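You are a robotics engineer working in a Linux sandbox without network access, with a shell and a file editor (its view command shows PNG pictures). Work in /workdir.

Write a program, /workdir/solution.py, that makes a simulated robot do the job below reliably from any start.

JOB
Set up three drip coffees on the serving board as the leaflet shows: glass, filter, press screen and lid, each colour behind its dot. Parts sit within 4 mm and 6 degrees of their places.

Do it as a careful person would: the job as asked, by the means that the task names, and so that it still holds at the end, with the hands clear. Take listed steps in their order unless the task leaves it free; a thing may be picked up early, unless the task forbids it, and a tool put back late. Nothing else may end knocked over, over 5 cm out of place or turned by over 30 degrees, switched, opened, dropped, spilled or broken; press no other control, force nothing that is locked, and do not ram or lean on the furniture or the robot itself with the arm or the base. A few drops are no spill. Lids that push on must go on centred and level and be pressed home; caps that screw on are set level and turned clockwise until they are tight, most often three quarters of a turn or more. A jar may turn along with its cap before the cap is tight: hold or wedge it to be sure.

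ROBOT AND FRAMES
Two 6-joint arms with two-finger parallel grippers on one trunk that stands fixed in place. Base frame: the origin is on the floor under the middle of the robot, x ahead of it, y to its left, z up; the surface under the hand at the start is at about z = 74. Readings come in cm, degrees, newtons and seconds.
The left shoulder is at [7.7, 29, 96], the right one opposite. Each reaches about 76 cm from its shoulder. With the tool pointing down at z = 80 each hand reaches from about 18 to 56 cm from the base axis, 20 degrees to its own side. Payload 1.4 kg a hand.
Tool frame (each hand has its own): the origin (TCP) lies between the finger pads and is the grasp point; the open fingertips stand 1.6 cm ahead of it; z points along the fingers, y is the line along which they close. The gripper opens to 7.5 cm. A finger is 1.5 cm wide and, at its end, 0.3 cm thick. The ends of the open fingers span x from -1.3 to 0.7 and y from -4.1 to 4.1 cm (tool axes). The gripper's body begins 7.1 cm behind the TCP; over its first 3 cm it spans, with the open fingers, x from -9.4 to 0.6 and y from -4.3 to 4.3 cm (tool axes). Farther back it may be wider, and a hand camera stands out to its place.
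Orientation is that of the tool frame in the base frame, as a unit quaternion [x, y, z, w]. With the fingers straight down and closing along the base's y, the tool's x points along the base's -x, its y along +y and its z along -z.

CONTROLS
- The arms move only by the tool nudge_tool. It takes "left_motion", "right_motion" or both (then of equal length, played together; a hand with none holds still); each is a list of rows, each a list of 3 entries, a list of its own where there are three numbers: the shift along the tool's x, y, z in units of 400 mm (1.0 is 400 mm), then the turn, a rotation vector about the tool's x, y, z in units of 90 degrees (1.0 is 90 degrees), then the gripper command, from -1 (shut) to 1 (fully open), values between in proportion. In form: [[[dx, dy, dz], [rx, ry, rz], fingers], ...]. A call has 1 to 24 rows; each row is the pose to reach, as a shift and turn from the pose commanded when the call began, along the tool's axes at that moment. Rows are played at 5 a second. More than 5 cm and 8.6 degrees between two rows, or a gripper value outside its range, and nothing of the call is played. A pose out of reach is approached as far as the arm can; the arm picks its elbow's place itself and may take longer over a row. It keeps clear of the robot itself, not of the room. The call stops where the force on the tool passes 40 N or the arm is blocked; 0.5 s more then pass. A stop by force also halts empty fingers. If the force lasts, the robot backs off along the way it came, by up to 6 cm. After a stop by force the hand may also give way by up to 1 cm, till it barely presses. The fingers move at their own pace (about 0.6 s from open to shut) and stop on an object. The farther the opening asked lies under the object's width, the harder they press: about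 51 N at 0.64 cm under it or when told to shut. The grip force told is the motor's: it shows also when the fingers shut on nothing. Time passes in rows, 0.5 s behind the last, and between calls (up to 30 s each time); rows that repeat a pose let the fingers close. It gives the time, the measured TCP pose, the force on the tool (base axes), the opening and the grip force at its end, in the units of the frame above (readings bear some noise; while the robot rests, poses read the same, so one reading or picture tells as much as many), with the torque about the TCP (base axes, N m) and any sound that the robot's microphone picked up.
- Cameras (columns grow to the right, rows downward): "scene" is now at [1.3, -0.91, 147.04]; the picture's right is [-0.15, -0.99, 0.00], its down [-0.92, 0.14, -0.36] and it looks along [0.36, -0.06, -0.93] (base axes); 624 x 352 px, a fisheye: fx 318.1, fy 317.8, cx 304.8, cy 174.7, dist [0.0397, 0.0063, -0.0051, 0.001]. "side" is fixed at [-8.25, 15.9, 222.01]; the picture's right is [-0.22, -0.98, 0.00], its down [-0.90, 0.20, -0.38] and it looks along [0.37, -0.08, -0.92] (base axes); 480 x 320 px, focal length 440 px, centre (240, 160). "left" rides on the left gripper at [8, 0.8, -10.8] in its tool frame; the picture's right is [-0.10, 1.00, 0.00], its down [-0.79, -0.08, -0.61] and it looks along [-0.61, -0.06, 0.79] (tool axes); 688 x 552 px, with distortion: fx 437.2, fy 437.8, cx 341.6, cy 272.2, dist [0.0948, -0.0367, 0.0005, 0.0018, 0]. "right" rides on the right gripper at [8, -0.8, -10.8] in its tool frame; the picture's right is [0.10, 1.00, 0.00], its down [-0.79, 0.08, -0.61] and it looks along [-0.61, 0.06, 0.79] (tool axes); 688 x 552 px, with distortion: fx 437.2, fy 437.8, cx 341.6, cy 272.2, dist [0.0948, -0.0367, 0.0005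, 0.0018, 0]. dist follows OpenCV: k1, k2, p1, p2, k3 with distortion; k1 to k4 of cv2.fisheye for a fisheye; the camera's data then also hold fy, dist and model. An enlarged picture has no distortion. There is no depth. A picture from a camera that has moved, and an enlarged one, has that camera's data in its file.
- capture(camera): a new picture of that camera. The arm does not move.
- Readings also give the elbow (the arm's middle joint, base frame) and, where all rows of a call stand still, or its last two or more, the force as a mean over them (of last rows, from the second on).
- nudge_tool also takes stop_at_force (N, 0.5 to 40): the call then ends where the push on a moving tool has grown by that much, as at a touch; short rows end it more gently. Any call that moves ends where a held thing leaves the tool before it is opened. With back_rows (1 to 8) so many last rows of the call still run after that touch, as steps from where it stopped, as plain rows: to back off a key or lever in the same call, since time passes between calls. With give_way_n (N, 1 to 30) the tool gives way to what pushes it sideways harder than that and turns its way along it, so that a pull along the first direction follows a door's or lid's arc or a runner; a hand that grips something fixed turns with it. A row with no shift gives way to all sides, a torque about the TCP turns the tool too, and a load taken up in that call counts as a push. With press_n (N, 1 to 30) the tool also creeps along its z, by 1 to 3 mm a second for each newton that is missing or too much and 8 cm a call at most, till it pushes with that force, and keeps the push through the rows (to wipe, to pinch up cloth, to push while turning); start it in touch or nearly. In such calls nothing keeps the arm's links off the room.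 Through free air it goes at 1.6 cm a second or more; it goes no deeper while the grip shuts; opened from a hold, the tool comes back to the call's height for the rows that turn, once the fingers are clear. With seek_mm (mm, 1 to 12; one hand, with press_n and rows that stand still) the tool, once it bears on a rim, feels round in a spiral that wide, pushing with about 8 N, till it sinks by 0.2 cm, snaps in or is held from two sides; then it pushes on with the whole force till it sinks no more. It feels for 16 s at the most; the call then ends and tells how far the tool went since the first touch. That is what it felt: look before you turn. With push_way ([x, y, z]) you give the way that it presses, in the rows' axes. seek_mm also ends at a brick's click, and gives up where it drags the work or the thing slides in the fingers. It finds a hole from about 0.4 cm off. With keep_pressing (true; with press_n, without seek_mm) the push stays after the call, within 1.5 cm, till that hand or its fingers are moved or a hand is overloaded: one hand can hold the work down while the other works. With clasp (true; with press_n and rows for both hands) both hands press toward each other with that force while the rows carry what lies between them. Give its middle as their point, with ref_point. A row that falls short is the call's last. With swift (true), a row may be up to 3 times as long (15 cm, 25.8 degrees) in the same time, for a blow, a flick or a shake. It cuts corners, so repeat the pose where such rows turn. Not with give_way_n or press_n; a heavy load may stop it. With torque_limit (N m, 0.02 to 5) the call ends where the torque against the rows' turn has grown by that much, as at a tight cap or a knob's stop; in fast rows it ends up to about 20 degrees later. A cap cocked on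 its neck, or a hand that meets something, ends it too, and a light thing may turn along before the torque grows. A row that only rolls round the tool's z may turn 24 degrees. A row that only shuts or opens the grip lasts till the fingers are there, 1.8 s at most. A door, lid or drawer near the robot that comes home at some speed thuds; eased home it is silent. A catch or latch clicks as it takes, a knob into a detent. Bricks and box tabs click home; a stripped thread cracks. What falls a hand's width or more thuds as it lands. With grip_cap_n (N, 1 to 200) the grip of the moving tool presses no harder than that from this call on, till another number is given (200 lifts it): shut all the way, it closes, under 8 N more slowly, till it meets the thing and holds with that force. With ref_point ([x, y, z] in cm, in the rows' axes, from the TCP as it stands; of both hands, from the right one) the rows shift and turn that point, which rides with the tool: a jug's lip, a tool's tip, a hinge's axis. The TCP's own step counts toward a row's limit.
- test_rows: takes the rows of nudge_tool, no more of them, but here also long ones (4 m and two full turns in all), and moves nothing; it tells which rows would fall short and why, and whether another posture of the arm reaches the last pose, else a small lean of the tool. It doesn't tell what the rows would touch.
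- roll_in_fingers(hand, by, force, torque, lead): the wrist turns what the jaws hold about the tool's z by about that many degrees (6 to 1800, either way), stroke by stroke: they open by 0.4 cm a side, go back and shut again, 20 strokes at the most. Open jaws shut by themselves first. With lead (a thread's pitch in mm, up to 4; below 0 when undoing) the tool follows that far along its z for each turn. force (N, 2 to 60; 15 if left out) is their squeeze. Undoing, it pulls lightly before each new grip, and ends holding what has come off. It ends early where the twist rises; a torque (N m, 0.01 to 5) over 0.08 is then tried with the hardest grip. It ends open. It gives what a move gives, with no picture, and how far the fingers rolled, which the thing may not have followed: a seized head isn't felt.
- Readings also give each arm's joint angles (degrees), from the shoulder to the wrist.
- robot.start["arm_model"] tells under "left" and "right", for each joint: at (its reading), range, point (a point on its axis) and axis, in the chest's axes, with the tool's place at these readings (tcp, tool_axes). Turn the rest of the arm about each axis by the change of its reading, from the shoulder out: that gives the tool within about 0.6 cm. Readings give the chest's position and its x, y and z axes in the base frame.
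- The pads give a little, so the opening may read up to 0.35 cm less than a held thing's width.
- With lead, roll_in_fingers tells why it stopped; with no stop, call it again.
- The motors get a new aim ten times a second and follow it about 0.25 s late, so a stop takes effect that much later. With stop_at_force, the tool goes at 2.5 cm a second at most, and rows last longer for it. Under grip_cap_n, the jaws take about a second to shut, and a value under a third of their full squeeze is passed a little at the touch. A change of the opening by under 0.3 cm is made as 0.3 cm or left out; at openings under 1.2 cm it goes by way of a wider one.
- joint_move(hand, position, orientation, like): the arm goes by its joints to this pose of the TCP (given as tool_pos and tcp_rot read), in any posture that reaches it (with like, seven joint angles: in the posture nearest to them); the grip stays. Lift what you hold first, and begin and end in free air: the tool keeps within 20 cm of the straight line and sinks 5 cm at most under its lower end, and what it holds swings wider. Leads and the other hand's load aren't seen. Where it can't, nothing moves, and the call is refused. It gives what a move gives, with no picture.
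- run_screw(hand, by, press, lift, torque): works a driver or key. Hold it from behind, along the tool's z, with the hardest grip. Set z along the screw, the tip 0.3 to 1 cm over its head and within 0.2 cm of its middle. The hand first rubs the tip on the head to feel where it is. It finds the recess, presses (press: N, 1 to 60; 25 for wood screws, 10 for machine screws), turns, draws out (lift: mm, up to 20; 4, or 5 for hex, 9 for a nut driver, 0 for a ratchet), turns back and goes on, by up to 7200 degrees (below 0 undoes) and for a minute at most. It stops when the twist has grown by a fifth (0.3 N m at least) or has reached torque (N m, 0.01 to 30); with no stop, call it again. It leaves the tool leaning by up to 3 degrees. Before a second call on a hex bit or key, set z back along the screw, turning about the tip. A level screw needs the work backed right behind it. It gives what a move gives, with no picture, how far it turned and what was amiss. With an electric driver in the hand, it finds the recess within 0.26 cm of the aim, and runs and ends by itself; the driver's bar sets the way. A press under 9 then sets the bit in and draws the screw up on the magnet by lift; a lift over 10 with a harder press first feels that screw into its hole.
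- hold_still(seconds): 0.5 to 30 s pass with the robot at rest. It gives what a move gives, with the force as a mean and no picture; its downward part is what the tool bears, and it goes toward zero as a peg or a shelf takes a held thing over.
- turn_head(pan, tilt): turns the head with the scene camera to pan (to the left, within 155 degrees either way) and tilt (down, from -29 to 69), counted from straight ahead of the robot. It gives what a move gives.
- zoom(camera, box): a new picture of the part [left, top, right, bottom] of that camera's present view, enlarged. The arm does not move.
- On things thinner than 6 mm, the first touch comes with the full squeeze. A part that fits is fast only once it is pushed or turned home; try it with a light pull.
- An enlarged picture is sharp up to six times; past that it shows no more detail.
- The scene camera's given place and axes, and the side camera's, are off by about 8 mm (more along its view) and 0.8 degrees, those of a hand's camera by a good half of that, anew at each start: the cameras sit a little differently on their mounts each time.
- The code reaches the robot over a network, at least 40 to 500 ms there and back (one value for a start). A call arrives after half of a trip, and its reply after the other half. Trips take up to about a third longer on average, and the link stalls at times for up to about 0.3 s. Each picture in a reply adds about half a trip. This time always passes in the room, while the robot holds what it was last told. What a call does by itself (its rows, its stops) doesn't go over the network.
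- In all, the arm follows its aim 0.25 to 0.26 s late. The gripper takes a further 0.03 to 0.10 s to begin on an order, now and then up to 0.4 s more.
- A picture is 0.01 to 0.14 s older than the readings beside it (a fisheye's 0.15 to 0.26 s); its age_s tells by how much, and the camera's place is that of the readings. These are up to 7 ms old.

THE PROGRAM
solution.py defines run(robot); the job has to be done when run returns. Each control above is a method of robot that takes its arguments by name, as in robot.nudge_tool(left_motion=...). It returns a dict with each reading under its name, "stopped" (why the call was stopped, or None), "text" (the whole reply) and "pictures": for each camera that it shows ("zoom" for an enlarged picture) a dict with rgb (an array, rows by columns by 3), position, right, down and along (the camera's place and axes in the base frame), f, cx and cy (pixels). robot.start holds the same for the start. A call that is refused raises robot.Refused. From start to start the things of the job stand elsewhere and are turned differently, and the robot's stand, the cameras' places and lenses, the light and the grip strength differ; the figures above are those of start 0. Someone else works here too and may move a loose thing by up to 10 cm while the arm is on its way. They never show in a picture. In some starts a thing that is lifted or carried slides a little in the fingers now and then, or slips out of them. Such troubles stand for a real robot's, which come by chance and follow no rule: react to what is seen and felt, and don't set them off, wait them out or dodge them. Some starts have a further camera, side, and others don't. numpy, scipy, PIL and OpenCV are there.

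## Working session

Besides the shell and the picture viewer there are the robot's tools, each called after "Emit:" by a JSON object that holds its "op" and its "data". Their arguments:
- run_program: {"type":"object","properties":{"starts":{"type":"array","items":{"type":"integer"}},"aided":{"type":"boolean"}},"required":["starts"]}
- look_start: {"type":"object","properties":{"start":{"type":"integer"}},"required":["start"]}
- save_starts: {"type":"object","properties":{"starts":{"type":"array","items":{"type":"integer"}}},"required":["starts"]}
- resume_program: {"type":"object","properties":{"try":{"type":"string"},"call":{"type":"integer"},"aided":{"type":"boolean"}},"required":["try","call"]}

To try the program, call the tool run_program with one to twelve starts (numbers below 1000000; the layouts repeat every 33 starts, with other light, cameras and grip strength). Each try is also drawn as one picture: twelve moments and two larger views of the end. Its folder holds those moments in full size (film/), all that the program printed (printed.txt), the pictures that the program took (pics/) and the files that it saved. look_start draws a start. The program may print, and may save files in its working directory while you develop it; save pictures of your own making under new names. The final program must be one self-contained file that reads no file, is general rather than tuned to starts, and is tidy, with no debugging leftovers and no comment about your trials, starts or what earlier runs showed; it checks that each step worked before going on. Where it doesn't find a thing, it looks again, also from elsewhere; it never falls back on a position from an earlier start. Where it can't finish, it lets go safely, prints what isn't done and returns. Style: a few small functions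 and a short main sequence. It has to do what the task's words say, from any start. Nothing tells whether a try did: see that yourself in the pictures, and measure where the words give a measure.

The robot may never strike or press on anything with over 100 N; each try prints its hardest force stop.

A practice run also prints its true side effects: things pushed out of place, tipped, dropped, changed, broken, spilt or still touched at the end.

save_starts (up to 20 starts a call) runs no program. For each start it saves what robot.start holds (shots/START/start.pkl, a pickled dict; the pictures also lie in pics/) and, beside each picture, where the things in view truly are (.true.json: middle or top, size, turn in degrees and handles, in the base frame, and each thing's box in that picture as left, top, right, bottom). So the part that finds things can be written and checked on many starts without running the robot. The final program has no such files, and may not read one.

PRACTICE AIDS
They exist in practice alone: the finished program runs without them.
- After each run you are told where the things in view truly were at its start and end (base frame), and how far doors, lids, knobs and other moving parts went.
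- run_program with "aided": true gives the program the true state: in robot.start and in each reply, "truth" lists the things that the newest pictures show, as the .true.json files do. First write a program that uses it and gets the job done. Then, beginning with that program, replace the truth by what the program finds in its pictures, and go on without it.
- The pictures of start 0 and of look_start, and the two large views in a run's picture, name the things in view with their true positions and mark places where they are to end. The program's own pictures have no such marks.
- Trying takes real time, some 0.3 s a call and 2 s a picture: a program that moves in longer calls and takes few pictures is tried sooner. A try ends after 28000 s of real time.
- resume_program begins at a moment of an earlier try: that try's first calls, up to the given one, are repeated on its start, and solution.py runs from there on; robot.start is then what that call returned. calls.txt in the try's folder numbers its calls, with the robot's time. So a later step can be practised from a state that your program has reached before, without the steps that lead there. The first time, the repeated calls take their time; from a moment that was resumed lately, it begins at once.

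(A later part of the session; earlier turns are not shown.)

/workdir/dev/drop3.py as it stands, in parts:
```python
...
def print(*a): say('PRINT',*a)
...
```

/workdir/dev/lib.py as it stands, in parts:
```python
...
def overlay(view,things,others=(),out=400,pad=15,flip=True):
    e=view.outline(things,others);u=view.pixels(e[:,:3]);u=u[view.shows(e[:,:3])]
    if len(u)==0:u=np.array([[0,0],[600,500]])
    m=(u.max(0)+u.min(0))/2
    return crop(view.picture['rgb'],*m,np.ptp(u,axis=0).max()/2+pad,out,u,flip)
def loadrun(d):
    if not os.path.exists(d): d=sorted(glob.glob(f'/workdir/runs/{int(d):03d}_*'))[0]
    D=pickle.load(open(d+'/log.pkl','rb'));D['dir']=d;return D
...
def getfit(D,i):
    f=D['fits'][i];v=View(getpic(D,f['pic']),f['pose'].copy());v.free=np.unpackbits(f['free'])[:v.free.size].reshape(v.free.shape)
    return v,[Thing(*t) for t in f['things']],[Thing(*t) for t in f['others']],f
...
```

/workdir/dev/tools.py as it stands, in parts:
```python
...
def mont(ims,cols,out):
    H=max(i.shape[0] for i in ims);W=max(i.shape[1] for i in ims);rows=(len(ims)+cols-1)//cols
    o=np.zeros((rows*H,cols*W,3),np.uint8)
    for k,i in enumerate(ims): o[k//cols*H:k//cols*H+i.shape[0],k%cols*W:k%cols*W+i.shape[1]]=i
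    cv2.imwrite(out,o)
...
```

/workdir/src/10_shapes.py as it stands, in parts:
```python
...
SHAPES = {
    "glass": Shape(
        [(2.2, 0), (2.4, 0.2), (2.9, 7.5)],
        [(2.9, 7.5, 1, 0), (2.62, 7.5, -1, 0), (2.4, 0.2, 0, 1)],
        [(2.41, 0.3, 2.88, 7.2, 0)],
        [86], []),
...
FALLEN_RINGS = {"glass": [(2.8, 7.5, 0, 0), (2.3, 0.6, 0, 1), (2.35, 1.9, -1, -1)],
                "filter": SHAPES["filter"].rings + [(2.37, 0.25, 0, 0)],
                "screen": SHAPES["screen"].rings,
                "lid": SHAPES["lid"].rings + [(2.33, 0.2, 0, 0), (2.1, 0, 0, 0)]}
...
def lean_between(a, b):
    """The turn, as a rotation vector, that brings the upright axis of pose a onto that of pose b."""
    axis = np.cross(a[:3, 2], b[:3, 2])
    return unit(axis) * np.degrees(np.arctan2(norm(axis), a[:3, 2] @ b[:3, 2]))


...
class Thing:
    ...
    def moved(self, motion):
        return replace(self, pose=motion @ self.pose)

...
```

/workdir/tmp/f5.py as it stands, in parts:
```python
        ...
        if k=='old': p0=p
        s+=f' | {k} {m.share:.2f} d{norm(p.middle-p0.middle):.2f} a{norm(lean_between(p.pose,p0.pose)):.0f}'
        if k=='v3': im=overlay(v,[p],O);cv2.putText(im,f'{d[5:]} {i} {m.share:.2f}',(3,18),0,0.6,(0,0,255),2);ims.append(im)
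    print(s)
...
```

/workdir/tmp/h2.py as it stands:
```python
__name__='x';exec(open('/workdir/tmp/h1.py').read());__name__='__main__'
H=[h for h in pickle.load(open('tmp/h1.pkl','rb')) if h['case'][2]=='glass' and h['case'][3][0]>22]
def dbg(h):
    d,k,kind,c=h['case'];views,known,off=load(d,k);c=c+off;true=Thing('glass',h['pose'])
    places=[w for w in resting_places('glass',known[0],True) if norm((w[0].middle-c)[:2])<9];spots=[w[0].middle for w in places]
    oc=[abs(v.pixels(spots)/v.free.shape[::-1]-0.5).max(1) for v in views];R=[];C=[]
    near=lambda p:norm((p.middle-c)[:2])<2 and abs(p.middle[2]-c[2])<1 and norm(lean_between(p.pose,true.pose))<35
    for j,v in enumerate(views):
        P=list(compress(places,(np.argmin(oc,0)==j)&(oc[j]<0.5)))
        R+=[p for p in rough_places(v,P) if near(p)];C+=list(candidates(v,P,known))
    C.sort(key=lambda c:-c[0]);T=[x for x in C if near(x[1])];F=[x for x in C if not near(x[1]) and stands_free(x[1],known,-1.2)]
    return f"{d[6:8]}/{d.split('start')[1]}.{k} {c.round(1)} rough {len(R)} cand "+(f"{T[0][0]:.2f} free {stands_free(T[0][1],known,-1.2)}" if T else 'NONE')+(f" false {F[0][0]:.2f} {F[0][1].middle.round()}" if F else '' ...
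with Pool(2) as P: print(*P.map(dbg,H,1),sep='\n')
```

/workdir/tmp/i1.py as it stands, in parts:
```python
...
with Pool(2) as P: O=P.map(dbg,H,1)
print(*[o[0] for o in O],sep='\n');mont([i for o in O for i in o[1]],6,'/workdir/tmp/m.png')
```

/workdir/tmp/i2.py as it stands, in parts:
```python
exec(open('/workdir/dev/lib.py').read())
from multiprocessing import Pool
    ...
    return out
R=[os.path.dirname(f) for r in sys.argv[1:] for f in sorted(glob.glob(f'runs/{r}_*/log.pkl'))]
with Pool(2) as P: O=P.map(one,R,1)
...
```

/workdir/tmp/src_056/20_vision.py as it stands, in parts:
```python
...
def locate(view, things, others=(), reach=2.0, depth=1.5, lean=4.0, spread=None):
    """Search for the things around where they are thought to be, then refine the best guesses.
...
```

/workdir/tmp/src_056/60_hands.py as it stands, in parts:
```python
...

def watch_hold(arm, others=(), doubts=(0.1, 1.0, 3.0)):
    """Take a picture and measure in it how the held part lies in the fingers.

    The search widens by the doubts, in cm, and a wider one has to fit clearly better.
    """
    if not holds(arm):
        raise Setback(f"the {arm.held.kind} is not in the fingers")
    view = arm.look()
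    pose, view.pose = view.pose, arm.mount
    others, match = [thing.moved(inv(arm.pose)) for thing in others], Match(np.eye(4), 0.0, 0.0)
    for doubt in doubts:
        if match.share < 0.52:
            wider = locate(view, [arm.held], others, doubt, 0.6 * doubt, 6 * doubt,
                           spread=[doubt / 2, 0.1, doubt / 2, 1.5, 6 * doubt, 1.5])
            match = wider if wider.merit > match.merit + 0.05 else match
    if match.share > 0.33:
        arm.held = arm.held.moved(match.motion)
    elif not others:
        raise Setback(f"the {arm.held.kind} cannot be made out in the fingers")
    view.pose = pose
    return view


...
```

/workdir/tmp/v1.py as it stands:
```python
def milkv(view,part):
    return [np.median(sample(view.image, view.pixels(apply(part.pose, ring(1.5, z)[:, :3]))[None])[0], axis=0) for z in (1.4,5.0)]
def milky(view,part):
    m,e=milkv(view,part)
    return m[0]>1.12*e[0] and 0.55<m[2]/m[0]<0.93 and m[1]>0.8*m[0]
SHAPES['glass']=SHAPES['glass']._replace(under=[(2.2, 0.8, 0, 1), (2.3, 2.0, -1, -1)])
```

```bash
cd /workdir; head -5 tmp/v1.py > tmp/v0.py; sed -i '/^SHAPES/d' tmp/v0.py; time python3 tmp/f3.py tmp/v0.py | sed 's/\[\[[^;]*\]\]//g'; time python3 tmp/h2.py
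```

```text
1.0 T 0.51/0.56 d0.2; F 0.29/0.32[63. 15. 77.]
1.1 T 0.52/0.57 d0.2; F 0.30/0.34[46. 72. 77.]
12.0 T 0.43/0.45 d0.1; T 0.49/0.55 d0.2; T 0.45/0.46 d0.1; F 0.28/0.41[39. 28. 77.]
12.1 T 0.42/0.44 d0.1; T 0.50/0.54 d0.2; T 0.44/0.46 d0.1; F 0.27/0.29[47. 47. 77.]
15.0 T 0.37/0.43 d0.2; F 0.22/0.43[34. 19. 77.]
15.1 T 0.37/0.42 d0.2; F 0.23/0.42[34. 19. 77.]
19.0 F 0.25/0.27[ 52. -63.  77.]
19.1 F 0.28/0.32[ 54. -61.  77.]
22.0 T 0.47/0.52 d0.2; F 0.30/0.39[66.  1. 77.]
22.1 T 0.47/0.50 d0.1; F 0.26/0.31[67.  1. 77.]
27.0 F 0.22/0.23[ 55. -64.  77.]
27.1 F 0.23/0.33[ 55. -64.  77.]
3.0 F 0.27/0.28[ 52. -61.  77.]
3.1 F 0.24/0.27[ 51. -60.  77.]
5.0 T none; F 0.26/0.27[ 39. -69.  77.]
5.1 T 0.47/0.48 d0.6; F 0.28/0.30[ 39. -69.  77.]
7.0 T 0.53/0.56 d0.1; F 0.20/0.20[ 53. -61.  77.]
7.1 T 0.46/0.52 d0.2; F 0.14/0.26[ 63. -59.  77.]
9.0 T 0.33/0.34 d0.3; F 0.30/0.33[ 66. -17.  77.]
9.1 T 0.34/0.40 d0.1; F 0.32/0.34[ 67. -25.  77.]
137.46 T 0.38/0.41 d0.3; F 0.31/0.37[53. 27. 77.]
137.91 T 0.39/0.41 d0.3; F 0.31/0.36[53. 27. 77.]
137.122 T 0.38/0.39 d0.3; F 0.29/0.29[53. 27. 77.]
137.185 T 0.37/0.51 d0.3; F 0.32/0.37[53. 28. 77.]
56/0.1 [37.2  2.7 76.6] rough 4 cand 0.49 free True
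56/0.2 [41.2 29.4 76.6] rough 11 cand 0.50 free True
56/0.4 [31.4 -1.9 76.6] rough 7 cand 0.39 free True
56/0.5 [28.2 -0.  76.6] rough 4 cand 0.38 free True
56/0.13 [28.1 -0.4 76.6] rough 4 cand NONE
56/0.5 [37.3 -8.6 76.6] rough 10 cand 0.49 free True
56/0.6 [37.3 -8.6 76.6] rough 10 cand 0.48 free True
56/10.1 [ 47.7 -14.2  78.8] rough 12 cand 0.41 free True
56/10.2 [61.1  1.8 76.6] rough 5 cand 0.46 free True
56/10.4 [61.9  1.3 76.6] rough 4 cand 0.45 free True
56/10.4 [ 50.1 -23.8  78.6] rough 12 cand 0.50 free True
56/10.7 [35.9 -5.3 76.6] rough 7 cand 0.41 free True
56/10.10 [35.9 -5.2 76.6] rough 7 cand 0.42 free True
56/11.2 [53.   1.3 78.9] rough 4 cand 0.35 free True
56/11.3 [35.8  7.4 76.6] rough 4 cand 0.46 free True
56/13.3 [42.8 19.2 76.6] rough 6 cand 0.53 free True
56/13.4 [43.1 19.  76.6] rough 5 cand 0.43 free True
56/14.1 [37.2  2.6 76.6] rough 12 cand 0.51 free True
56/14.2 [36.6  2.  76.6] rough 8 cand 0.51 free True
56/16.2 [46.5 -8.9 78.8] rough 9 cand 0.51 free True
56/16.3 [46.6 -8.9 78.8] rough 9 cand 0.51 free True
56/16.3 [46.2 20.7 76.6] rough 11 cand 0.57 free True
56/6.1 [34.2 -2.3 76.6] rough 10 cand 0.43 free True
56/6.3 [34.7 -4.7 76.6] rough 3 cand 0.44 free True
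56/6.6 [34.6 -4.6 76.6] rough 4 cand 0.43 free True
56/6.3 [50.2 58.6 76.6] rough 8 cand 0.44 free True
56/6.4 [50.  58.8 76.6] rough 8 cand 0.43 free True
56/6.12 [48.5 -6.6 78.8] rough 9 cand 0.67 free True
56/6.14 [33.5  1.2 76.6] rough 8 cand 0.46 free True
real	3m5.751s
user	6m4.186s
sys	0m0.622s

real	0m23.899s
user	0m46.030s
sys	0m0.483s
```

```bash
cd /workdir; cat > tmp/i3.py <<'EOF'
exec(open('/workdir/dev/lib.py').read())
from multiprocessing import Pool
G=SHAPES['glass'].rings;M=(2.35,1.9,-1,-1)
V={'old':G+[M],'new':FALLEN_RINGS['glass'],'both':G[:2]+[(2.3,0.6,0,1),M]}
def one(d):
    D=loadrun(d);out=[]
    for i,f in enumerate(D['fits']):
        T=f['things']
        if T[0][0]=='glass' and T[0][3] and f['who'] in('sight','watch_hold') and len(T)==1:
            v,T,O,f=getfit(D,i);s=f"{d[5:]} {i} {f['who'][:5]} r{f['a'][0]} was {f['match'][1]:.2f}"
            for k,u in V.items():
                FALLEN_RINGS['glass']=u
                m=locate(v,T,O,*f['a'],**f['k']);p=T[0].moved(m.motion)
                if k=='old': p0=p
                s+=f' | {k} {m.share:.2f} d{norm(p.middle-p0.middle):.2f} a{norm(lean_between(p.pose,p0.pose)):.0f}'
                if k=='new': im=overlay(v,[p],O,out=220);cv2.putText(im,f'{d[5:]} {i} {m.share:.2f}',(3,14),0,0.42,(0,0,255),1)
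            out.append((s,im))
    return out
R=[os.path.dirname(f) for r in sys.argv[1:] for f in sorted(glob.glob(f'runs/{r}_*/log.pkl'))]
with Pool(2) as P: O=[x for o in P.map(one,R,1) for x in o]
print(*[o[0] for o in O],sep='\n');mont([o[1] for o in O],8,'/workdir/tmp/m.png')
EOF
time python3 tmp/i3.py 056 055 052
```

```text
056_start0 150 sight r3.5 was 0.68 | old 0.68 d0.00 a0 | new 0.62 d0.39 a1 | both 0.65 d0.07 a1
056_start0 151 sight r0.6 was 0.68 | old 0.68 d0.00 a0 | new 0.43 d0.03 a1 | both 0.66 d0.00 a0
056_start0 192 sight r3.5 was 0.45 | old 0.46 d0.00 a0 | new 0.49 d0.70 a5 | both 0.44 d1.93 a9
056_start0 193 sight r0.6 was 0.36 | old 0.46 d0.00 a0 | new 0.48 d0.19 a1 | both 0.41 d0.44 a1
056_start0 331 sight r3.5 was 0.48 | old 0.48 d0.00 a0 | new 0.61 d1.30 a1 | both 0.53 d1.04 a1
056_start0 332 sight r0.6 was 0.48 | old 0.47 d0.00 a0 | new 0.45 d0.21 a2 | both 0.40 d0.27 a1
056_start10 218 sight r3.5 was 0.40 | old 0.41 d0.00 a0 | new 0.47 d0.15 a0 | both 0.47 d1.21 a0
056_start10 219 sight r0.6 was 0.40 | old 0.40 d0.00 a0 | new 0.53 d0.61 a1 | both 0.40 d0.33 a1
056_start10 270 sight r3.5 was 0.53 | old 0.52 d0.00 a0 | new 0.55 d0.98 a6 | both 0.43 d0.02 a0
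056_start10 271 sight r0.6 was 0.51 | old 0.52 d0.00 a0 | new 0.51 d0.04 a1 | both 0.51 d0.01 a0
056_start11 150 sight r3.5 was 0.71 | old 0.71 d0.00 a0 | new 0.61 d0.70 a1 | both 0.63 d0.04 a0
056_start11 151 sight r0.6 was 0.68 | old 0.68 d0.00 a0 | new 0.52 d0.15 a1 | both 0.66 d0.00 a0
056_start14 165 sight r3.5 was 0.41 | old 0.40 d0.00 a0 | new 0.46 d0.15 a2 | both 0.40 d0.02 a1
056_start14 166 sight r0.6 was 0.50 | old 0.49 d0.00 a0 | new 0.52 d0.35 a2 | both 0.44 d0.68 a1
056_start16 189 sight r3.5 was 0.67 | old 0.67 d0.00 a0 | new 0.54 d0.11 a2 | both 0.54 d0.11 a2
056_start16 190 sight r0.6 was 0.48 | old 0.48 d0.00 a0 | new 0.48 d0.70 a1 | both 0.47 d0.01 a0
056_start16 244 sight r3.5 was 0.59 | old 0.60 d0.00 a0 | new 0.59 d0.21 a1 | both 0.54 d0.02 a0
056_start16 245 sight r0.6 was 0.50 | old 0.50 d0.00 a0 | new 0.40 d0.50 a1 | both 0.46 d0.01 a0
056_start6 213 sight r3.5 was 0.55 | old 0.54 d0.00 a0 | new 0.50 d0.12 a2 | both 0.51 d0.51 a5
056_start6 214 sight r0.6 was 0.39 | old 0.39 d0.00 a0 | new 0.46 d0.15 a3 | both 0.35 d0.36 a2
056_start6 255 sight r3.5 was 0.46 | old 0.47 d0.00 a0 | new 0.53 d1.31 a1 | both 0.48 d1.37 a1
056_start6 256 sight r0.6 was 0.49 | old 0.49 d0.00 a0 | new 0.52 d0.05 a0 | both 0.51 d0.01 a0
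056_start6 307 sight r3.5 was 0.59 | old 0.59 d0.00 a0 | new 0.63 d1.50 a0 | both 0.57 d0.59 a1
056_start6 308 sight r0.6 was 0.41 | old 0.41 d0.00 a0 | new 0.54 d0.60 a3 | both 0.39 d0.79 a0
056_start6 351 sight r3.5 was 0.59 | old 0.59 d0.00 a0 | new 0.65 d0.03 a1 | both 0.65 d0.04 a1
056_start6 352 sight r0.6 was 0.42 | old 0.42 d0.00 a0 | new 0.46 d0.34 a0 | both 0.38 d0.43 a2
056_start6 494 sight r3.5 was 0.79 | old 0.79 d0.00 a0 | new 0.59 d1.16 a0 | both 0.53 d1.19 a0
056_start6 495 sight r0.6 was 0.93 | old 0.93 d0.00 a0 | new 0.74 d0.33 a0 | both 0.74 d0.33 a0
056_start6 610 sight r3.5 was 0.39 | old 0.40 d0.00 a0 | new 0.43 d0.69 a5 | both 0.39 d0.59 a5
056_start6 611 sight r0.6 was 0.25 | old 0.25 d0.00 a0 | new 0.34 d0.68 a2 | both 0.26 d0.61 a1
056_start6 654 sight r3.5 was 0.50 | old 0.50 d0.00 a0 | new 0.59 d1.18 a1 | both 0.51 d0.50 a2
056_start6 655 sight r0.6 was 0.41 | old 0.42 d0.00 a0 | new 0.43 d0.04 a0 | both 0.46 d0.78 a1
055_start146 49 sight r3.5 was 0.69 | old 0.69 d0.00 a0 | new 0.62 d0.20 a1 | both 0.68 d0.01 a0
055_start146 50 sight r0.6 was 0.59 | old 0.59 d0.00 a0 | new 0.47 d0.05 a1 | both 0.54 d0.01 a0
052_start137 82 sight r3.5 was 0.45 | old 0.46 d0.00 a0 | new 0.44 d1.28 a1 | both 0.42 d0.64 a4
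052_start137 83 sight r0.6 was 0.40 | old 0.40 d0.00 a0 | new 0.32 d0.32 a0 | both 0.33 d0.10 a0
052_start137 124 sight r3.5 was 0.47 | old 0.44 d0.00 a0 | new 0.47 d0.89 a6 | both 0.43 d0.01 a0
052_start137 125 sight r0.6 was 0.47 | old 0.47 d0.00 a0 | new 0.52 d0.30 a2 | both 0.45 d0.56 a1
real	0m18.066s
user	0m30.437s
sys	0m0.316s
```

View /workdir/tmp/m.png

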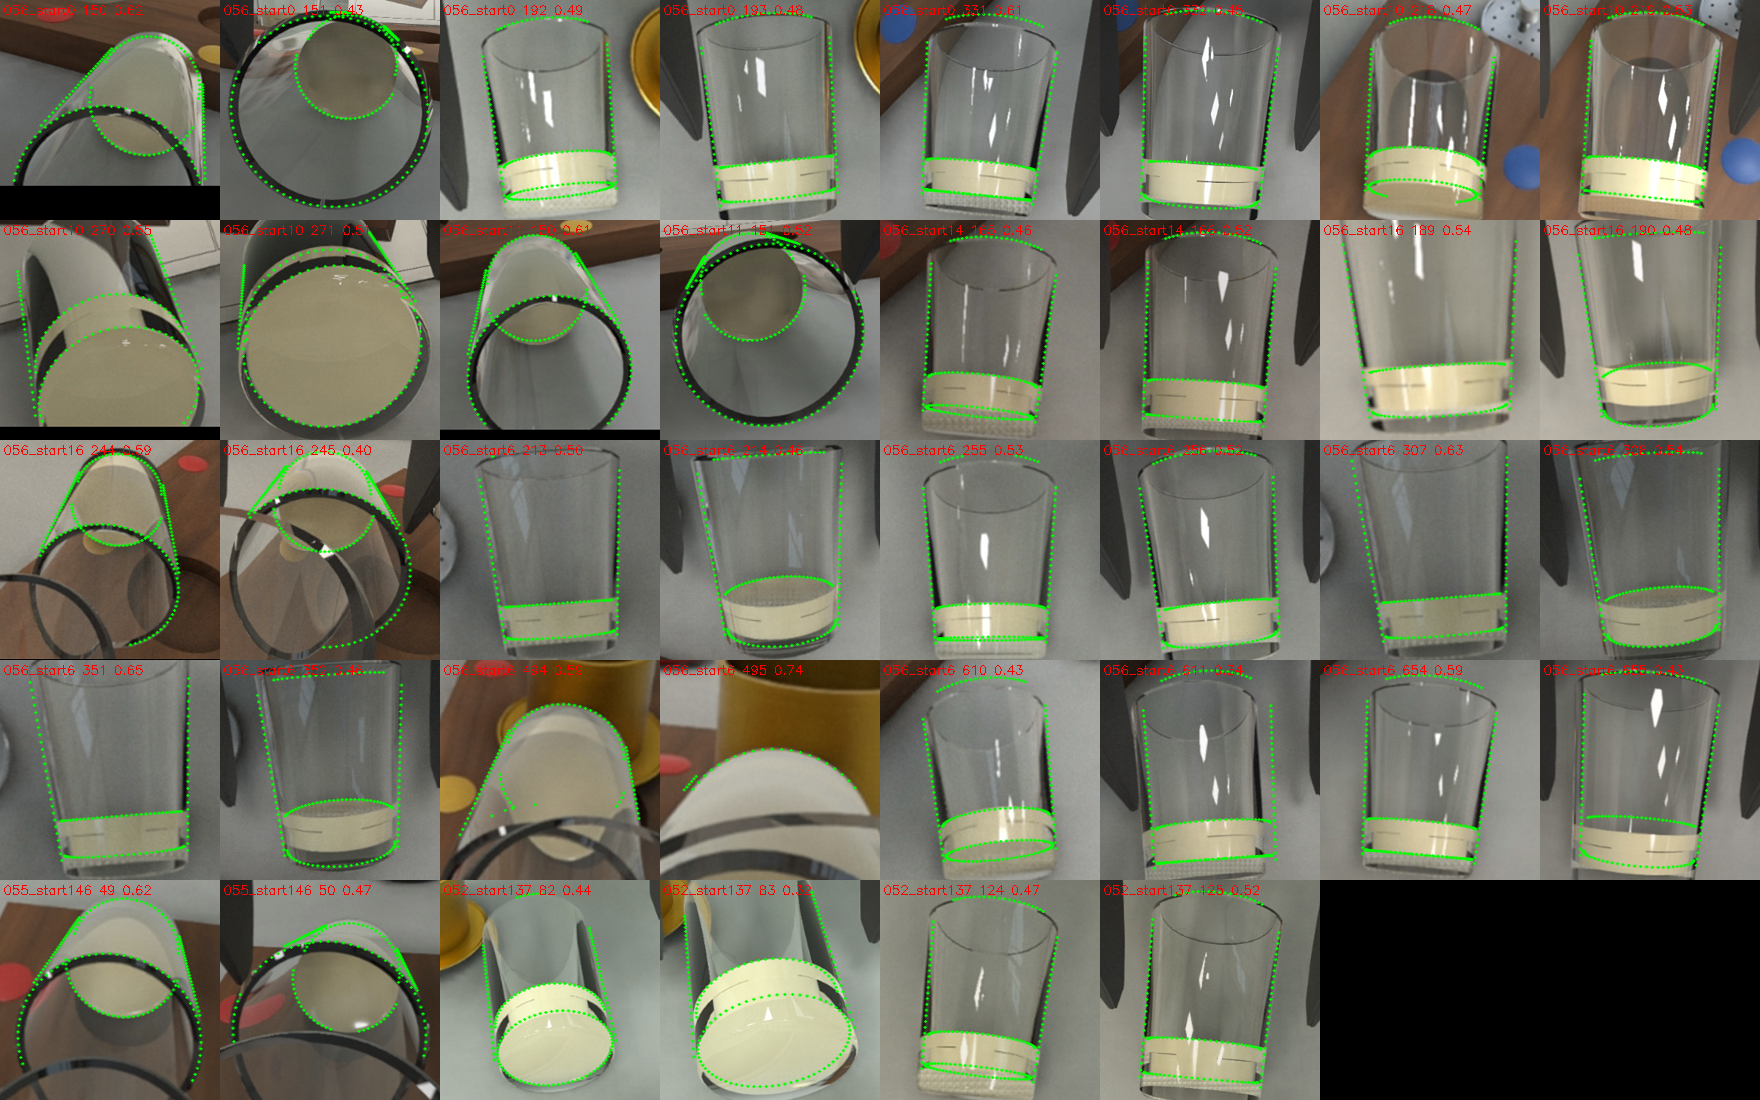

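```bash
cd /workdir; python3 - <<'EOF'
import re,glob,numpy as np
np.set_printoptions(precision=2,suppress=True)
A=[];F=[]
for f in glob.glob('runs/04[5-7]_*/out.txt')+glob.glob('runs/05[0-6]_*/out.txt'):
    cur=None;usual={}
    for l in open(f):
        if l.startswith('TAKE'): cur=[l.split()[1],l.split()[2],'FALLEN' in l,[]];continue
        if l.startswith('PUT') or l.startswith('SETDOWN') or l.startswith('PRINT'):
            if cur and len(cur[3])==2: (F if cur[2] else A).append((cur[1],cur[3],usual.get(cur[0]),f));
            last=cur[0] if cur else None;cur=None;continue
        m=re.match(r'\s+err \[(.*?)\] \[(.*?)\]',l)
        if m:
            e=np.array([float(x) for x in (m[1]+' '+m[2]).split()])
            if cur: cur[3].append(e)
            elif last: usual[last]=e
for kind in('glass','filter','screen','lid'):
    E=np.array([a[1] for a in A if a[0]==kind]);print(kind,len(E),'first',E[:,0].mean(0),E[:,0].std(0),'second',E[:,1,2].mean(),E[:,1,2].std())
    E=np.array([a[1][1]-a[2] for a in A if a[0]==kind and a[2] is not None]);print('   vs usual',len(E),E.mean(0),E.std(0))
for k,e,u,f in F: print(k,f[5:-8],e[0][:3],e[1][:3],e[1][3:],None if u is None else u[2])
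EOF
```

```text
glass 223 first [-0.02 -0.07 -0.25 -0.18 -0.14  0.33] [0.61 0.77 0.47 1.41 1.97 1.38] second -0.2773542600896861 0.4815135843347434
   vs usual 80 [ 0.   -0.2   0.24 -0.41 -0.14 -0.03] [0.3  0.45 0.19 1.05 0.97 0.07]
filter 199 first [-0.11 -0.16 -0.13 -0.32  0.15  0.38] [0.6  0.73 0.45 1.54 1.94 2.16] second -0.14884422110552764 0.4467101078513381
   vs usual 198 [-0.   -0.31  0.18 -0.7   0.32 -0.1 ] [0.34 0.63 0.22 1.53 1.14 0.55]
screen 150 first [-0.09  0.05 -0.22  0.35  0.45 -0.  ] [0.65 0.69 0.41 1.98 1.83 2.16] second -0.2518666666666667 0.4111340197821414
   vs usual 137 [-0.02  0.26  0.11  0.93  0.07  0.03] [0.37 0.37 0.31 0.92 1.06 0.08]
lid 154 first [-0.05  0.08 -0.15  0.41  0.63  0.02] [0.65 0.59 0.38 1.85 1.69 2.37] second -0.18155844155844156 0.3784625937873815
   vs usual 154 [-0.01  0.42  0.29  1.27  0.07  0.04] [0.37 0.57 0.24 1.28 1.56 0.06]
glass 055_start146 [-0.33  0.21 -0.09] [-0.19  0.25 -0.1 ] [ 2.  -2.3  1.1] None
glass 056_start16 [0.53 0.79 0.11] [0.76 0.19 0.31] [-4.3  3.7 -0.4] -1.71
glass 056_start16 [ 0.84 -0.29 -0.11] [ 0.63 -0.73 -0.11] [-1.1  3.4 -1.6] -0.49
filter 056_start17 [-0.34  0.81  0.04] [-0.48  0.66  0.26] [-0.5 -1.7  4.2] 0.27
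filter 056_start17 [ 0.6   0.99 -0.33] [-0.14  0.71  0.35] [-1.4  4.4  5.2] 0.27
glass 056_start0 [ 1.43 -1.32 -0.7 ] [ 1.28 -1.4  -0.64] [-6.4 -1.4  4.1] None
glass 056_start0 [ 0.1  -1.42 -1.08] [ 0.51 -1.19 -0.3 ] [ 7.4 -4.3 -0. ] -0.35
glass 056_start0 [ 0.61 -0.81  0.17] [ 0.71 -1.24 -0.26] [-4.2  1.4  5.6] None
glass 056_start6 [ 1.47  1.78 -0.13] [0.93 1.62 0.27] [-1.3  6.6  3.8] -0.96
glass 056_start6 [-0.27 -0.5   0.6 ] [-0.3  -0.57 -0.31] [-5.3  5.   6.3] -0.96
glass 056_start6 [1.1 1.2 1. ] [0.99 1.6  1.23] [1.2 1.5 5. ] -0.57
glass 056_start6 [ 0.72  1.63 -0.51] [ 0.61  1.47 -0.15] [ 1.1 -0.9  4.8] -0.53
glass 056_start6 [ 0.22 -0.12 -0.08] [-0.04 -0.18 -0.01] [-0.8 -1.2  6.6] -1.44
glass 056_start6 [-0.46  0.43  0.08] [-0.59  0.42  0.2 ] [-3.6 -1.8  3.7] 0.33
glass 056_start10 [-0.89  0.02  0.67] [-0.21 -0.01  1.47] [-1.8 -1.8 -0.4] -0.14
glass 056_start10 [-0.96  0.43 -0.19] [-0.45 -0.02 -0.05] [ 1.5 -2.9 -2.8] None
glass 052_start137 [-1.95 -0.4  -0.23] [-1.64 -0.03  0.02] [ 4.5 -1.4 -0.6] -0.05
glass 052_start137 [-1.13 -0.36 -0.55] [-0.83 -0.44 -0.31] [-2.1 -3.5  2.3] None
filter 056_start4 [-1.84 -0.66 -0.06] [-2.02 -0.35  0.02] [ 1.4 -5.8  3.2] -0.31
filter 056_start4 [-1.57  0.55 -0.31] [-1.23  0.48 -0.41] [-2.8 -1.1 -0.4] -0.3
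glass 056_start11 [ 0.87 -0.26  0.32] [ 0.81 -0.28  0.42] [-0.3 -1.9  1. ] -0.04
glass 056_start14 [-0.57 -0.2   0.22] [-0.27 -0.16  0.57] [ 2.  -1.3  0.9] 0.18
```

```bash
cd /workdir; grep -B14 "did not get round" runs/056_start6/out.txt | cut -c1-130; grep -B12 "did not get round" runs/056_start17/out.txt | cut -c1-130 | head -30
```

```text
 75 t283 r rows 24 [45.73  2.66 89.88] F [-5.6 -4.7 -1.1] gap 7.46 0.0   
 76 t285 r rows 6 [50.96 13.32 87.29] F [-3.4 -2.7 -0.4] gap 7.46 0.0   
      fit155 sight glass share 0.53 m 0.50 [ 0.59  0.86 -1.49] [ 0.2  8.1 -0. ]
        err [-0.56  0.28 -0.16] [-3.  -3.   3.2] 
 78 t289 r rows 12 [54.11 15.13 80.89] F [-2.5 -2.6  1.5] gap 7.46 0.0   
      fit156 sight glass share 0.41 m 0.40 [ 0.23 -0.36  0.18] [-0.2 -0.2 -0. ]
        err [-0.77  0.62 -0.34] [-2.8 -2.8  3.2] 
 80 t291 r rows 5 [54.27 14.67 79.66] F [ 7.2  7.3 -2.4] gap 7.46 0.0   
 81 t293 r rows 5 [54.45 14.71 79.86] F [ 4.6  3.2 -1.4] gap 7.46 0.0   
 82 t295 r rows 5 [54.46 14.72 80.01] F [-8.1 -7.7  1.3] gap 7.46 0.1   
 83 t297 r rows 5 [54.38 14.63 79.77] F [ 4.8  4.1 -1.1] gap 7.46 0.1   
 84 t299 r rows 5 [54.67 14.84 80.26] F [-4.5 -3.5  1.3] gap 7.46 0.0   
 85 t300 r rows 4 [54.47 14.58 79.72] F [-8.6 -7.2  0.8] gap 7.46 0.0   
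        settle take 6 [1.4  1.43 0.18] 
PRINT Looking again: the fingers did not get round the glass.
--
      fit210 <genexpr> glass share 0.20 m 0.18 [-0.45 -1.87 -1.98] [-4.4  1.2  0.9]
      fit211 <genexpr> glass share 0.28 m 0.24 [ 3.46 -0.72 -1.53] [-7.1 -0.5 -2.5]
      fit212 <genexpr> glass share 0.33 m 0.27 [-2.61 -0.23  1.09] [11.8  3.6  8.5]
EXAMINE glass 86 to -153 -> 86 to -153
TAKE left glass  [37.88 -2.83 76.38] FALLEN 86 to -153 tilt 40 head 27
120 t410 l rows 3 [37.23 -4.77 85.32] F [-1.3  0.7  1.3] gap 7.46 0.1   
      fit213 sight glass share 0.55 m 0.54 [-1.12 -0.17 -0.84] [ 1.3 -2.6 -0.1]
        err [ 1.47  1.78 -0.13] [-0.8  5.6  4.3] 
122 t413 l rows 9 [32.9  -6.36 78.91] F [0.1 1.7 1. ] gap 7.46 0.1   
      fit214 sight glass share 0.39 m 0.36 [ 0.57  0.22 -0.31] [ 0.5 -1.   0.5]
        err [0.93 1.62 0.27] [-1.3  6.6  3.8] 
124 t415 l rows 4 [33.07 -6.35 78.42] F [-1.   3.5  1.7] gap 7.46 0.1  SHORT 
125 t417 l rows 4 [32.96 -6.38 79.63] F [-0.3 -1.2 -4.3] gap 7.46 0.1   
        settle take 2 [ 0.38  0.09 -2.48] EASED
PRINT Looking again: the fingers did not get round the glass.
--
      fit306 <genexpr> glass share 0.41 m 0.34 [-3.04 -0.59  1.56] [10.7  3.4 10.1]
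EXAMINE glass 86 to -153 -> 86 to -152
TAKE left glass  [38.03 -3.03 76.39] FALLEN 86 to -152 tilt 40 head 28
179 t582 l rows 3 [37.63 -4.32 84.9 ] F [-1.1  1.5 -0.9] gap 7.44 0.0   
      fit307 sight glass share 0.59 m 0.59 [-1.56 -0.41 -1.56] [-0.3  0.8  0.4]
        err [1.1 1.2 1. ] [1.4 1.  4.5] 
181 t585 l rows 10 [33.57 -6.13 77.84] F [-1.2  6.3  3.1] gap 7.44 0.1   
      fit308 sight glass share 0.41 m 0.40 [ 0.15 -0.42 -0.19] [ 0.2 -0.5 -0.5]
        err [0.99 1.6  1.23] [1.2 1.5 5. ] 
183 t588 l rows 4 [33.59 -6.46 76.51] F [-1.7  6.   6.2] gap 7.44 0.0   
184 t589 l rows 2 [33.62 -6.51 76.77] F [ 0.6 -0.6 10.6] gap 7.44 0.0   
185 t590 l rows 2 [33.62 -6.55 76.67] F [-1.   0.3 16.7] gap 7.44 0.1   
186 t592 l rows 4 [33.77 -6.59 76.85] F [-0.2 -6.3  1.2] gap 7.44 0.0   
        settle take 4 [-0.31  0.06 -0.66] EASED
PRINT Looking again: the fingers did not get round the glass.
--
        err [-0.79  1.09 -0.5 ] [-0.2  1.5  5. ] 
453 t1255 l rows 24 [23.44 46.58 98.57] F [-1.4 -3.  -2.2] gap 7.49 0.1   
454 t1256 l rows 1 [22.78 46.92 98.47] F [1.9 0.7 1.4] gap 7.49 0.1   
TAKE right glass  [30.83  3.29 76.37] FALLEN 86 to -46 tilt 30 head 134
456 t1262 r rows 23 [31.41  1.54 84.58] F [-4.4 -2.5  1.1] gap 7.46 0.0   
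      fit654 sight glass share 0.50 m 0.50 [0.14 0.78 0.18] [0.8 1.  0. ]
        err [-0.46  0.43  0.08] [-3.4 -1.7  3.5] 
458 t1265 r rows 8 [34.02  0.01 78.6 ] F [-2.2 -0.8  2.8] gap 7.46 0.1   
      fit655 sight glass share 0.41 m 0.41 [ 0.14  0.03 -0.11] [ 0.2  0.1 -0.2]
        err [-0.59  0.42  0.2 ] [-3.6 -1.8  3.7] 
460 t1267 r rows 4 [34.11  0.03 77.99] F [ 0.4  0.9 15.5] gap 7.44 0.0   
461 t1269 r rows 3 [33.94 -0.04 77.77] F [ 3.8  1.6 25.3] gap 7.44 0.1   
462 t1270 r rows 4 [34.09  0.11 78.11] F [-3.3 -0.6  8.2] gap 7.44 0.0   
        settle take 3 [ 0.04 -0.05 -0.84] EASED
PRINT Looking again: the fingers did not get round the glass.
191 t530 r rows 4 [ 21.64 -48.99  98.09] F [-1.7  1.6 -1.1] gap 7.44 0.2   
TAKE left filter yellow [37.35 38.53 77.99] FALLEN 103 to -85 tilt 40 head 95
193 t536 l rows 24 [37.15 36.63 86.53] F [0.4 0.7 1. ] gap 7.52 0.0   
194 t538 l rows 3 [37.84 36.27 85.94] F [-0.3  0.3  1.2] gap 7.52 0.1   
      fit308 sight filter share 0.53 m 0.53 [ 0.01 -0.16  0.2 ] [-1.2 -0.3  0.1]
        err [-0.34  0.81  0.04] [-0.  -1.8  4.6] 
196 t541 l rows 8 [38.53 33.65 80.32] F [-2.9 -1.3 12.3] gap 7.48 0.0   
      fit309 sight filter share 0.48 m 0.47 [ 0.11  0.17 -0.18] [ 0.5 -0.1  0.4]
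        err [-0.48  0.66  0.26] [-0.5 -1.7  4.2] 
198 t544 l rows 6 [38.31 33.82 79.77] F [-9.2 -7.2 35.4] gap 7.44 0.1   
199 t546 l rows 5 [38.67 33.79 80.39] F [-3.9 -2.8 19.1] gap 7.48 0.1   
        settle take 2 [-0.42 -0.46 -2.8 ] EASED
PRINT Looking again: the fingers did not get round the filter.
--
222 t642 r rows 5 [ 21.75 -48.89  98.22] F [-0.9  0.4 -0.7] gap 7.44 0.1   
TAKE left filter yellow [37.48 38.57 77.99] FALLEN 103 to -85 tilt 40 head 95
224 t648 l rows 24 [37.09 36.75 86.55] F [-3.2  1.4  1.7] gap 7.52 0.1   
225 t649 l rows 3 [38.14 36.43 85.94] F [ 0.3 -1.3  0.4] gap 7.52 0.0   
      fit352 sight filter share 0.53 m 0.51 [-0.25 -0.16  0.53] [ 1.1 -5.9 -1.3]
        err [ 0.6   0.99 -0.33] [-1.4  4.3  5.5] 
227 t653 l rows 8 [37.46 33.23 80.  ] F [-0.8 -1.1  6. ] gap 7.52 0.1   
      fit353 sight filter share 0.50 m 0.45 [ 0.72  0.28 -0.67] [ 0.1 -0.2  0.3]
        err [-0.14  0.71  0.35] [-1.4  4.4  5.2] 
229 t655 l rows 6 [38.62 34.21 79.72] F [-4.6 -2.8 20.1] gap 7.52 0.1   
230 t657 l rows 6 [38.75 34.24 79.99] F [-1.8 -0.7  6.1] gap 7.52 0.0   
        settle take 2 [-0.77 -0.92 -2.5 ] EASED
PRINT Looking again: the fingers did not get round the filter.
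```

```bash
cd /workdir; grep -E "TAKE|PUT|SETDOWN|PRINT|SURVEY|TRUTH|sight board|err" runs/056_start13/out.txt | sed -n '14,50p' | cut -c1-170; echo; grep -E "TAKE|PUT|SETDOWN|PRINT|SURVEY|TRUTH|sight board" runs/056_start10/out.txt | sed -n '1,40p' | cut -c1-170
```

```text
PRINT Looking again: Dg.
TRUTH {('glass', 46.9, -15.3, 80.0)}
SURVEY [48.92 -6.64 74.03] [0, 0, 0] [] missing [] off-table [('glass', array([ 47.29, -13.9 ,  76.23]), 0)]
TAKE left glass  [39.51 24.74 73.99]  tilt 42 head -9
        err [-0.22  1.33  0.36] [ 0.1 -1.9 -0. ] 
        err [-0.26  1.31  0.37] [ 0.3 -3.2 -0. ] 
PRINT DROP glass 8 20 [44.05  3.03 85.87]
PRINT Looking again: Dg.
TRUTH {('glass', 42.6, 17.8, 76.6), ('glass', 46.9, -15.3, 80.0)}
SURVEY [48.91 -6.65 74.05] [0, 0, 0] [] missing [] off-table [('glass', array([ 47.28, -13.91,  76.25]), 0), ('glass', array([42.63, 15.56, 76.37]), 86)]
      fit123 sight board share 0.51 m 0.50 [ 1.22 -0.98  0.5 ] [ 0.2 -3.2 -1.8]
        err [ 0.56  1.17 -0.64] [-0.2  3.2  1.8] 
TAKE left glass  [55.26 15.26 74.  ]  tilt 42 head -53
        err [-0.01  1.56  0.25] [ 0.1 -1.5 -0. ] 
        err [-0.01  1.45  0.23] [ 0.2 -1.3 -0. ] 
PUT [ 50.08 -17.13  75.25] head -47
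      fit129 sight board share 0.00 m 0.00 [0. 0. 0.] [0. 0. 0.]
PRINT Looking again: the board is not where it was.
SETDOWN [55.26 15.26 74.  ] lean 0 tilt 42 head -53 y 37
TRUTH {('glass', 42.6, 17.8, 76.6), ('glass', 46.9, -15.3, 80.0)}
SURVEY [49.21 -6.76 73.97] [0, 0, 0] [] missing [] off-table [('glass', array([ 47.6 , -14.03,  76.17]), 0), ('glass', array([42.87, 15.34, 76.37]), 86)]
      fit162 sight board share 0.54 m 0.53 [-1.09 -0.68  1.01] [-0.2  1.3 -1.1]
        err [ 0.22  0.68 -0.83] [ 0.2 -1.3  1.1] 
TAKE right glass  [55.29 14.83 74.  ]  tilt 42 head 42
        err [ 0.85  0.08 -1.48] [-2.8  1.9  1.7] 
        err [ 0.85  0.03 -1.54] [-3.1  2.   1.7] 
PUT [ 50.38 -17.25  75.17] head -44
      fit168 sight board share 0.00 m 0.00 [0. 0. 0.] [0. 0. 0.]
PRINT Looking again: the board is not where it was.
SETDOWN [55.29 14.83 74.  ] lean 0 tilt 42 head 42 y 132
TRUTH {('glass', 42.6, 17.8, 76.6), ('glass', 46.9, -15.3, 80.0)}
SURVEY [49.22 -6.76 73.96] [0, 0, 0] [] missing [] off-table [('glass', array([ 47.61, -14.03,  76.16]), 0), ('glass', array([42.88, 15.34, 76.37]), 86)]
      fit201 sight board share 0.65 m 0.65 [-0.31 -0.03  0.16] [-0.2 -0.1 -0. ]
        err [ 0.91  1.12 -0.87] [0.  3.3 1.8] 
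TAKE right glass  [55.28 14.9  74.  ]  tilt 42 head 42
        err [ 0.85  0.08 -1.52] [-2.8  1.8  1.7] 
        err [ 0.66  0.26 -1.58] [-3.1  2.   1.7] 

TRUTH set()
SURVEY [47.95 -7.99 74.  ] [0, 0, 0] [] missing [] off-table []
TAKE right glass  [41.14 14.64 74.  ]  tilt 27 head 52
PRINT DROP glass 11 16 [ 45.61 -14.26  85.02]
PRINT Looking again: Dg.
TRUTH {('glass', 48.4, -14.2, 78.8)}
SURVEY [47.98 -7.98 73.98] [0, 0, 0] [] missing [('glass', '')] off-table []
TAKE left glass  [56.71 12.84 74.  ]  tilt 42 head -7
PRINT DROP glass 5 15 [52.55 -0.76 85.86]
PRINT Looking again: Dg.
TRUTH {('glass', 48.4, -14.2, 78.8), ('glass', 61.8, 2.0, 76.6)}
SURVEY [48.01 -8.15 74.01] [0, 0, 0] [] missing [('glass', '')] off-table [('glass', array([57.6 ,  2.26, 76.39]), 86)]
TAKE left glass  [44.94 24.44 74.  ]  tilt 42 head 16
PRINT DROP glass 5 19 [46.01  9.82 85.86]
PRINT Looking again: Dg.
TRUTH {('glass', 48.4, -14.2, 78.8), ('glass', 61.8, 2.0, 76.6)}
SURVEY [48.01 -8.15 74.03] [0, 0, 0] [] missing [('glass', '')] off-table [('glass', array([57.6 ,  2.26, 76.39]), 86)]
      fit123 sight board share 0.63 m 0.62 [ 0.66 -0.83 -0.64] [-2.7 -1.2  1.6]
TAKE right glass  [45.46 17.39 74.  ]  tilt 42 head 50
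PUT [ 49.06 -18.64  75.23] head 15
      fit129 sight board share 0.28 m 0.26 [-2.26  1.73  1.93] [1.1 4.6 2.9]
PRINT Looking again: the board is not where it was.
SETDOWN [45.46 17.39 74.  ] lean 0 tilt 42 head 50 y 140
TRUTH {('glass', 50.0, -23.1, 78.6), ('glass', 61.8, 2.0, 76.6)}
SURVEY [ 48.8  -13.67  73.96] [0, 0, 0] [] missing [] off-table [('glass', array([57.48,  2.55, 76.39]), 86), ('glass', array([ 47.93, -19.95,  78.55]), 86)]
      fit162 sight board share 0.48 m 0.47 [ 1.13 -0.33  1.72] [-2.2  0.4  1.6]
TAKE right glass  [45.25 17.71 74.  ]  tilt 39 head 51
PRINT Looking again: the glass is not where it was.
TRUTH {('glass', 50.0, -23.1, 78.6), ('glass', 61.8, 2.0, 76.6)}
SURVEY [ 48.81 -13.67  73.94] [0, 0, 0] [] missing [] off-table [('glass', array([57.48,  2.55, 76.39]), 86), ('glass', array([ 47.91, -19.98,  78.52]), 86)]
      fit193 sight board share 0.69 m 0.69 [-0.03 -0.43  0.12] [-0.4  0.4  0. ]
TAKE right glass  [50.83 15.07 74.  ]  tilt 42 head 45
PUT [ 49.81 -13.63  75.14] head 57
      fit199 sight board share 0.75 m 0.75 [ 0.42  0.31 -0.32] [ 0.7 -1.  -0.5]
      fit201 sight board share 0.53 m 0.53 [-0.1   0.05 -0.07] [ 0.1  0.2 -0.3]
      fit204 sight board share 0.50 m 0.50 [-0.06  0.   -0.01] [-0.  0. -0.]
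      fit205 sight board share 0.55 m 0.55 [ 0.07 -0.29  0.01] [-0.4 -0.2 -0.2]
TAKE right glass  [ 47.51 -20.19  78.52] FALLEN 86 to -59 tilt 20 head 121
SETDOWN [33.46 13.15 74.71] lean 16 tilt 50 head 58 y 148
TRUTH {('glass', 61.8, 2.0, 76.6)}
```

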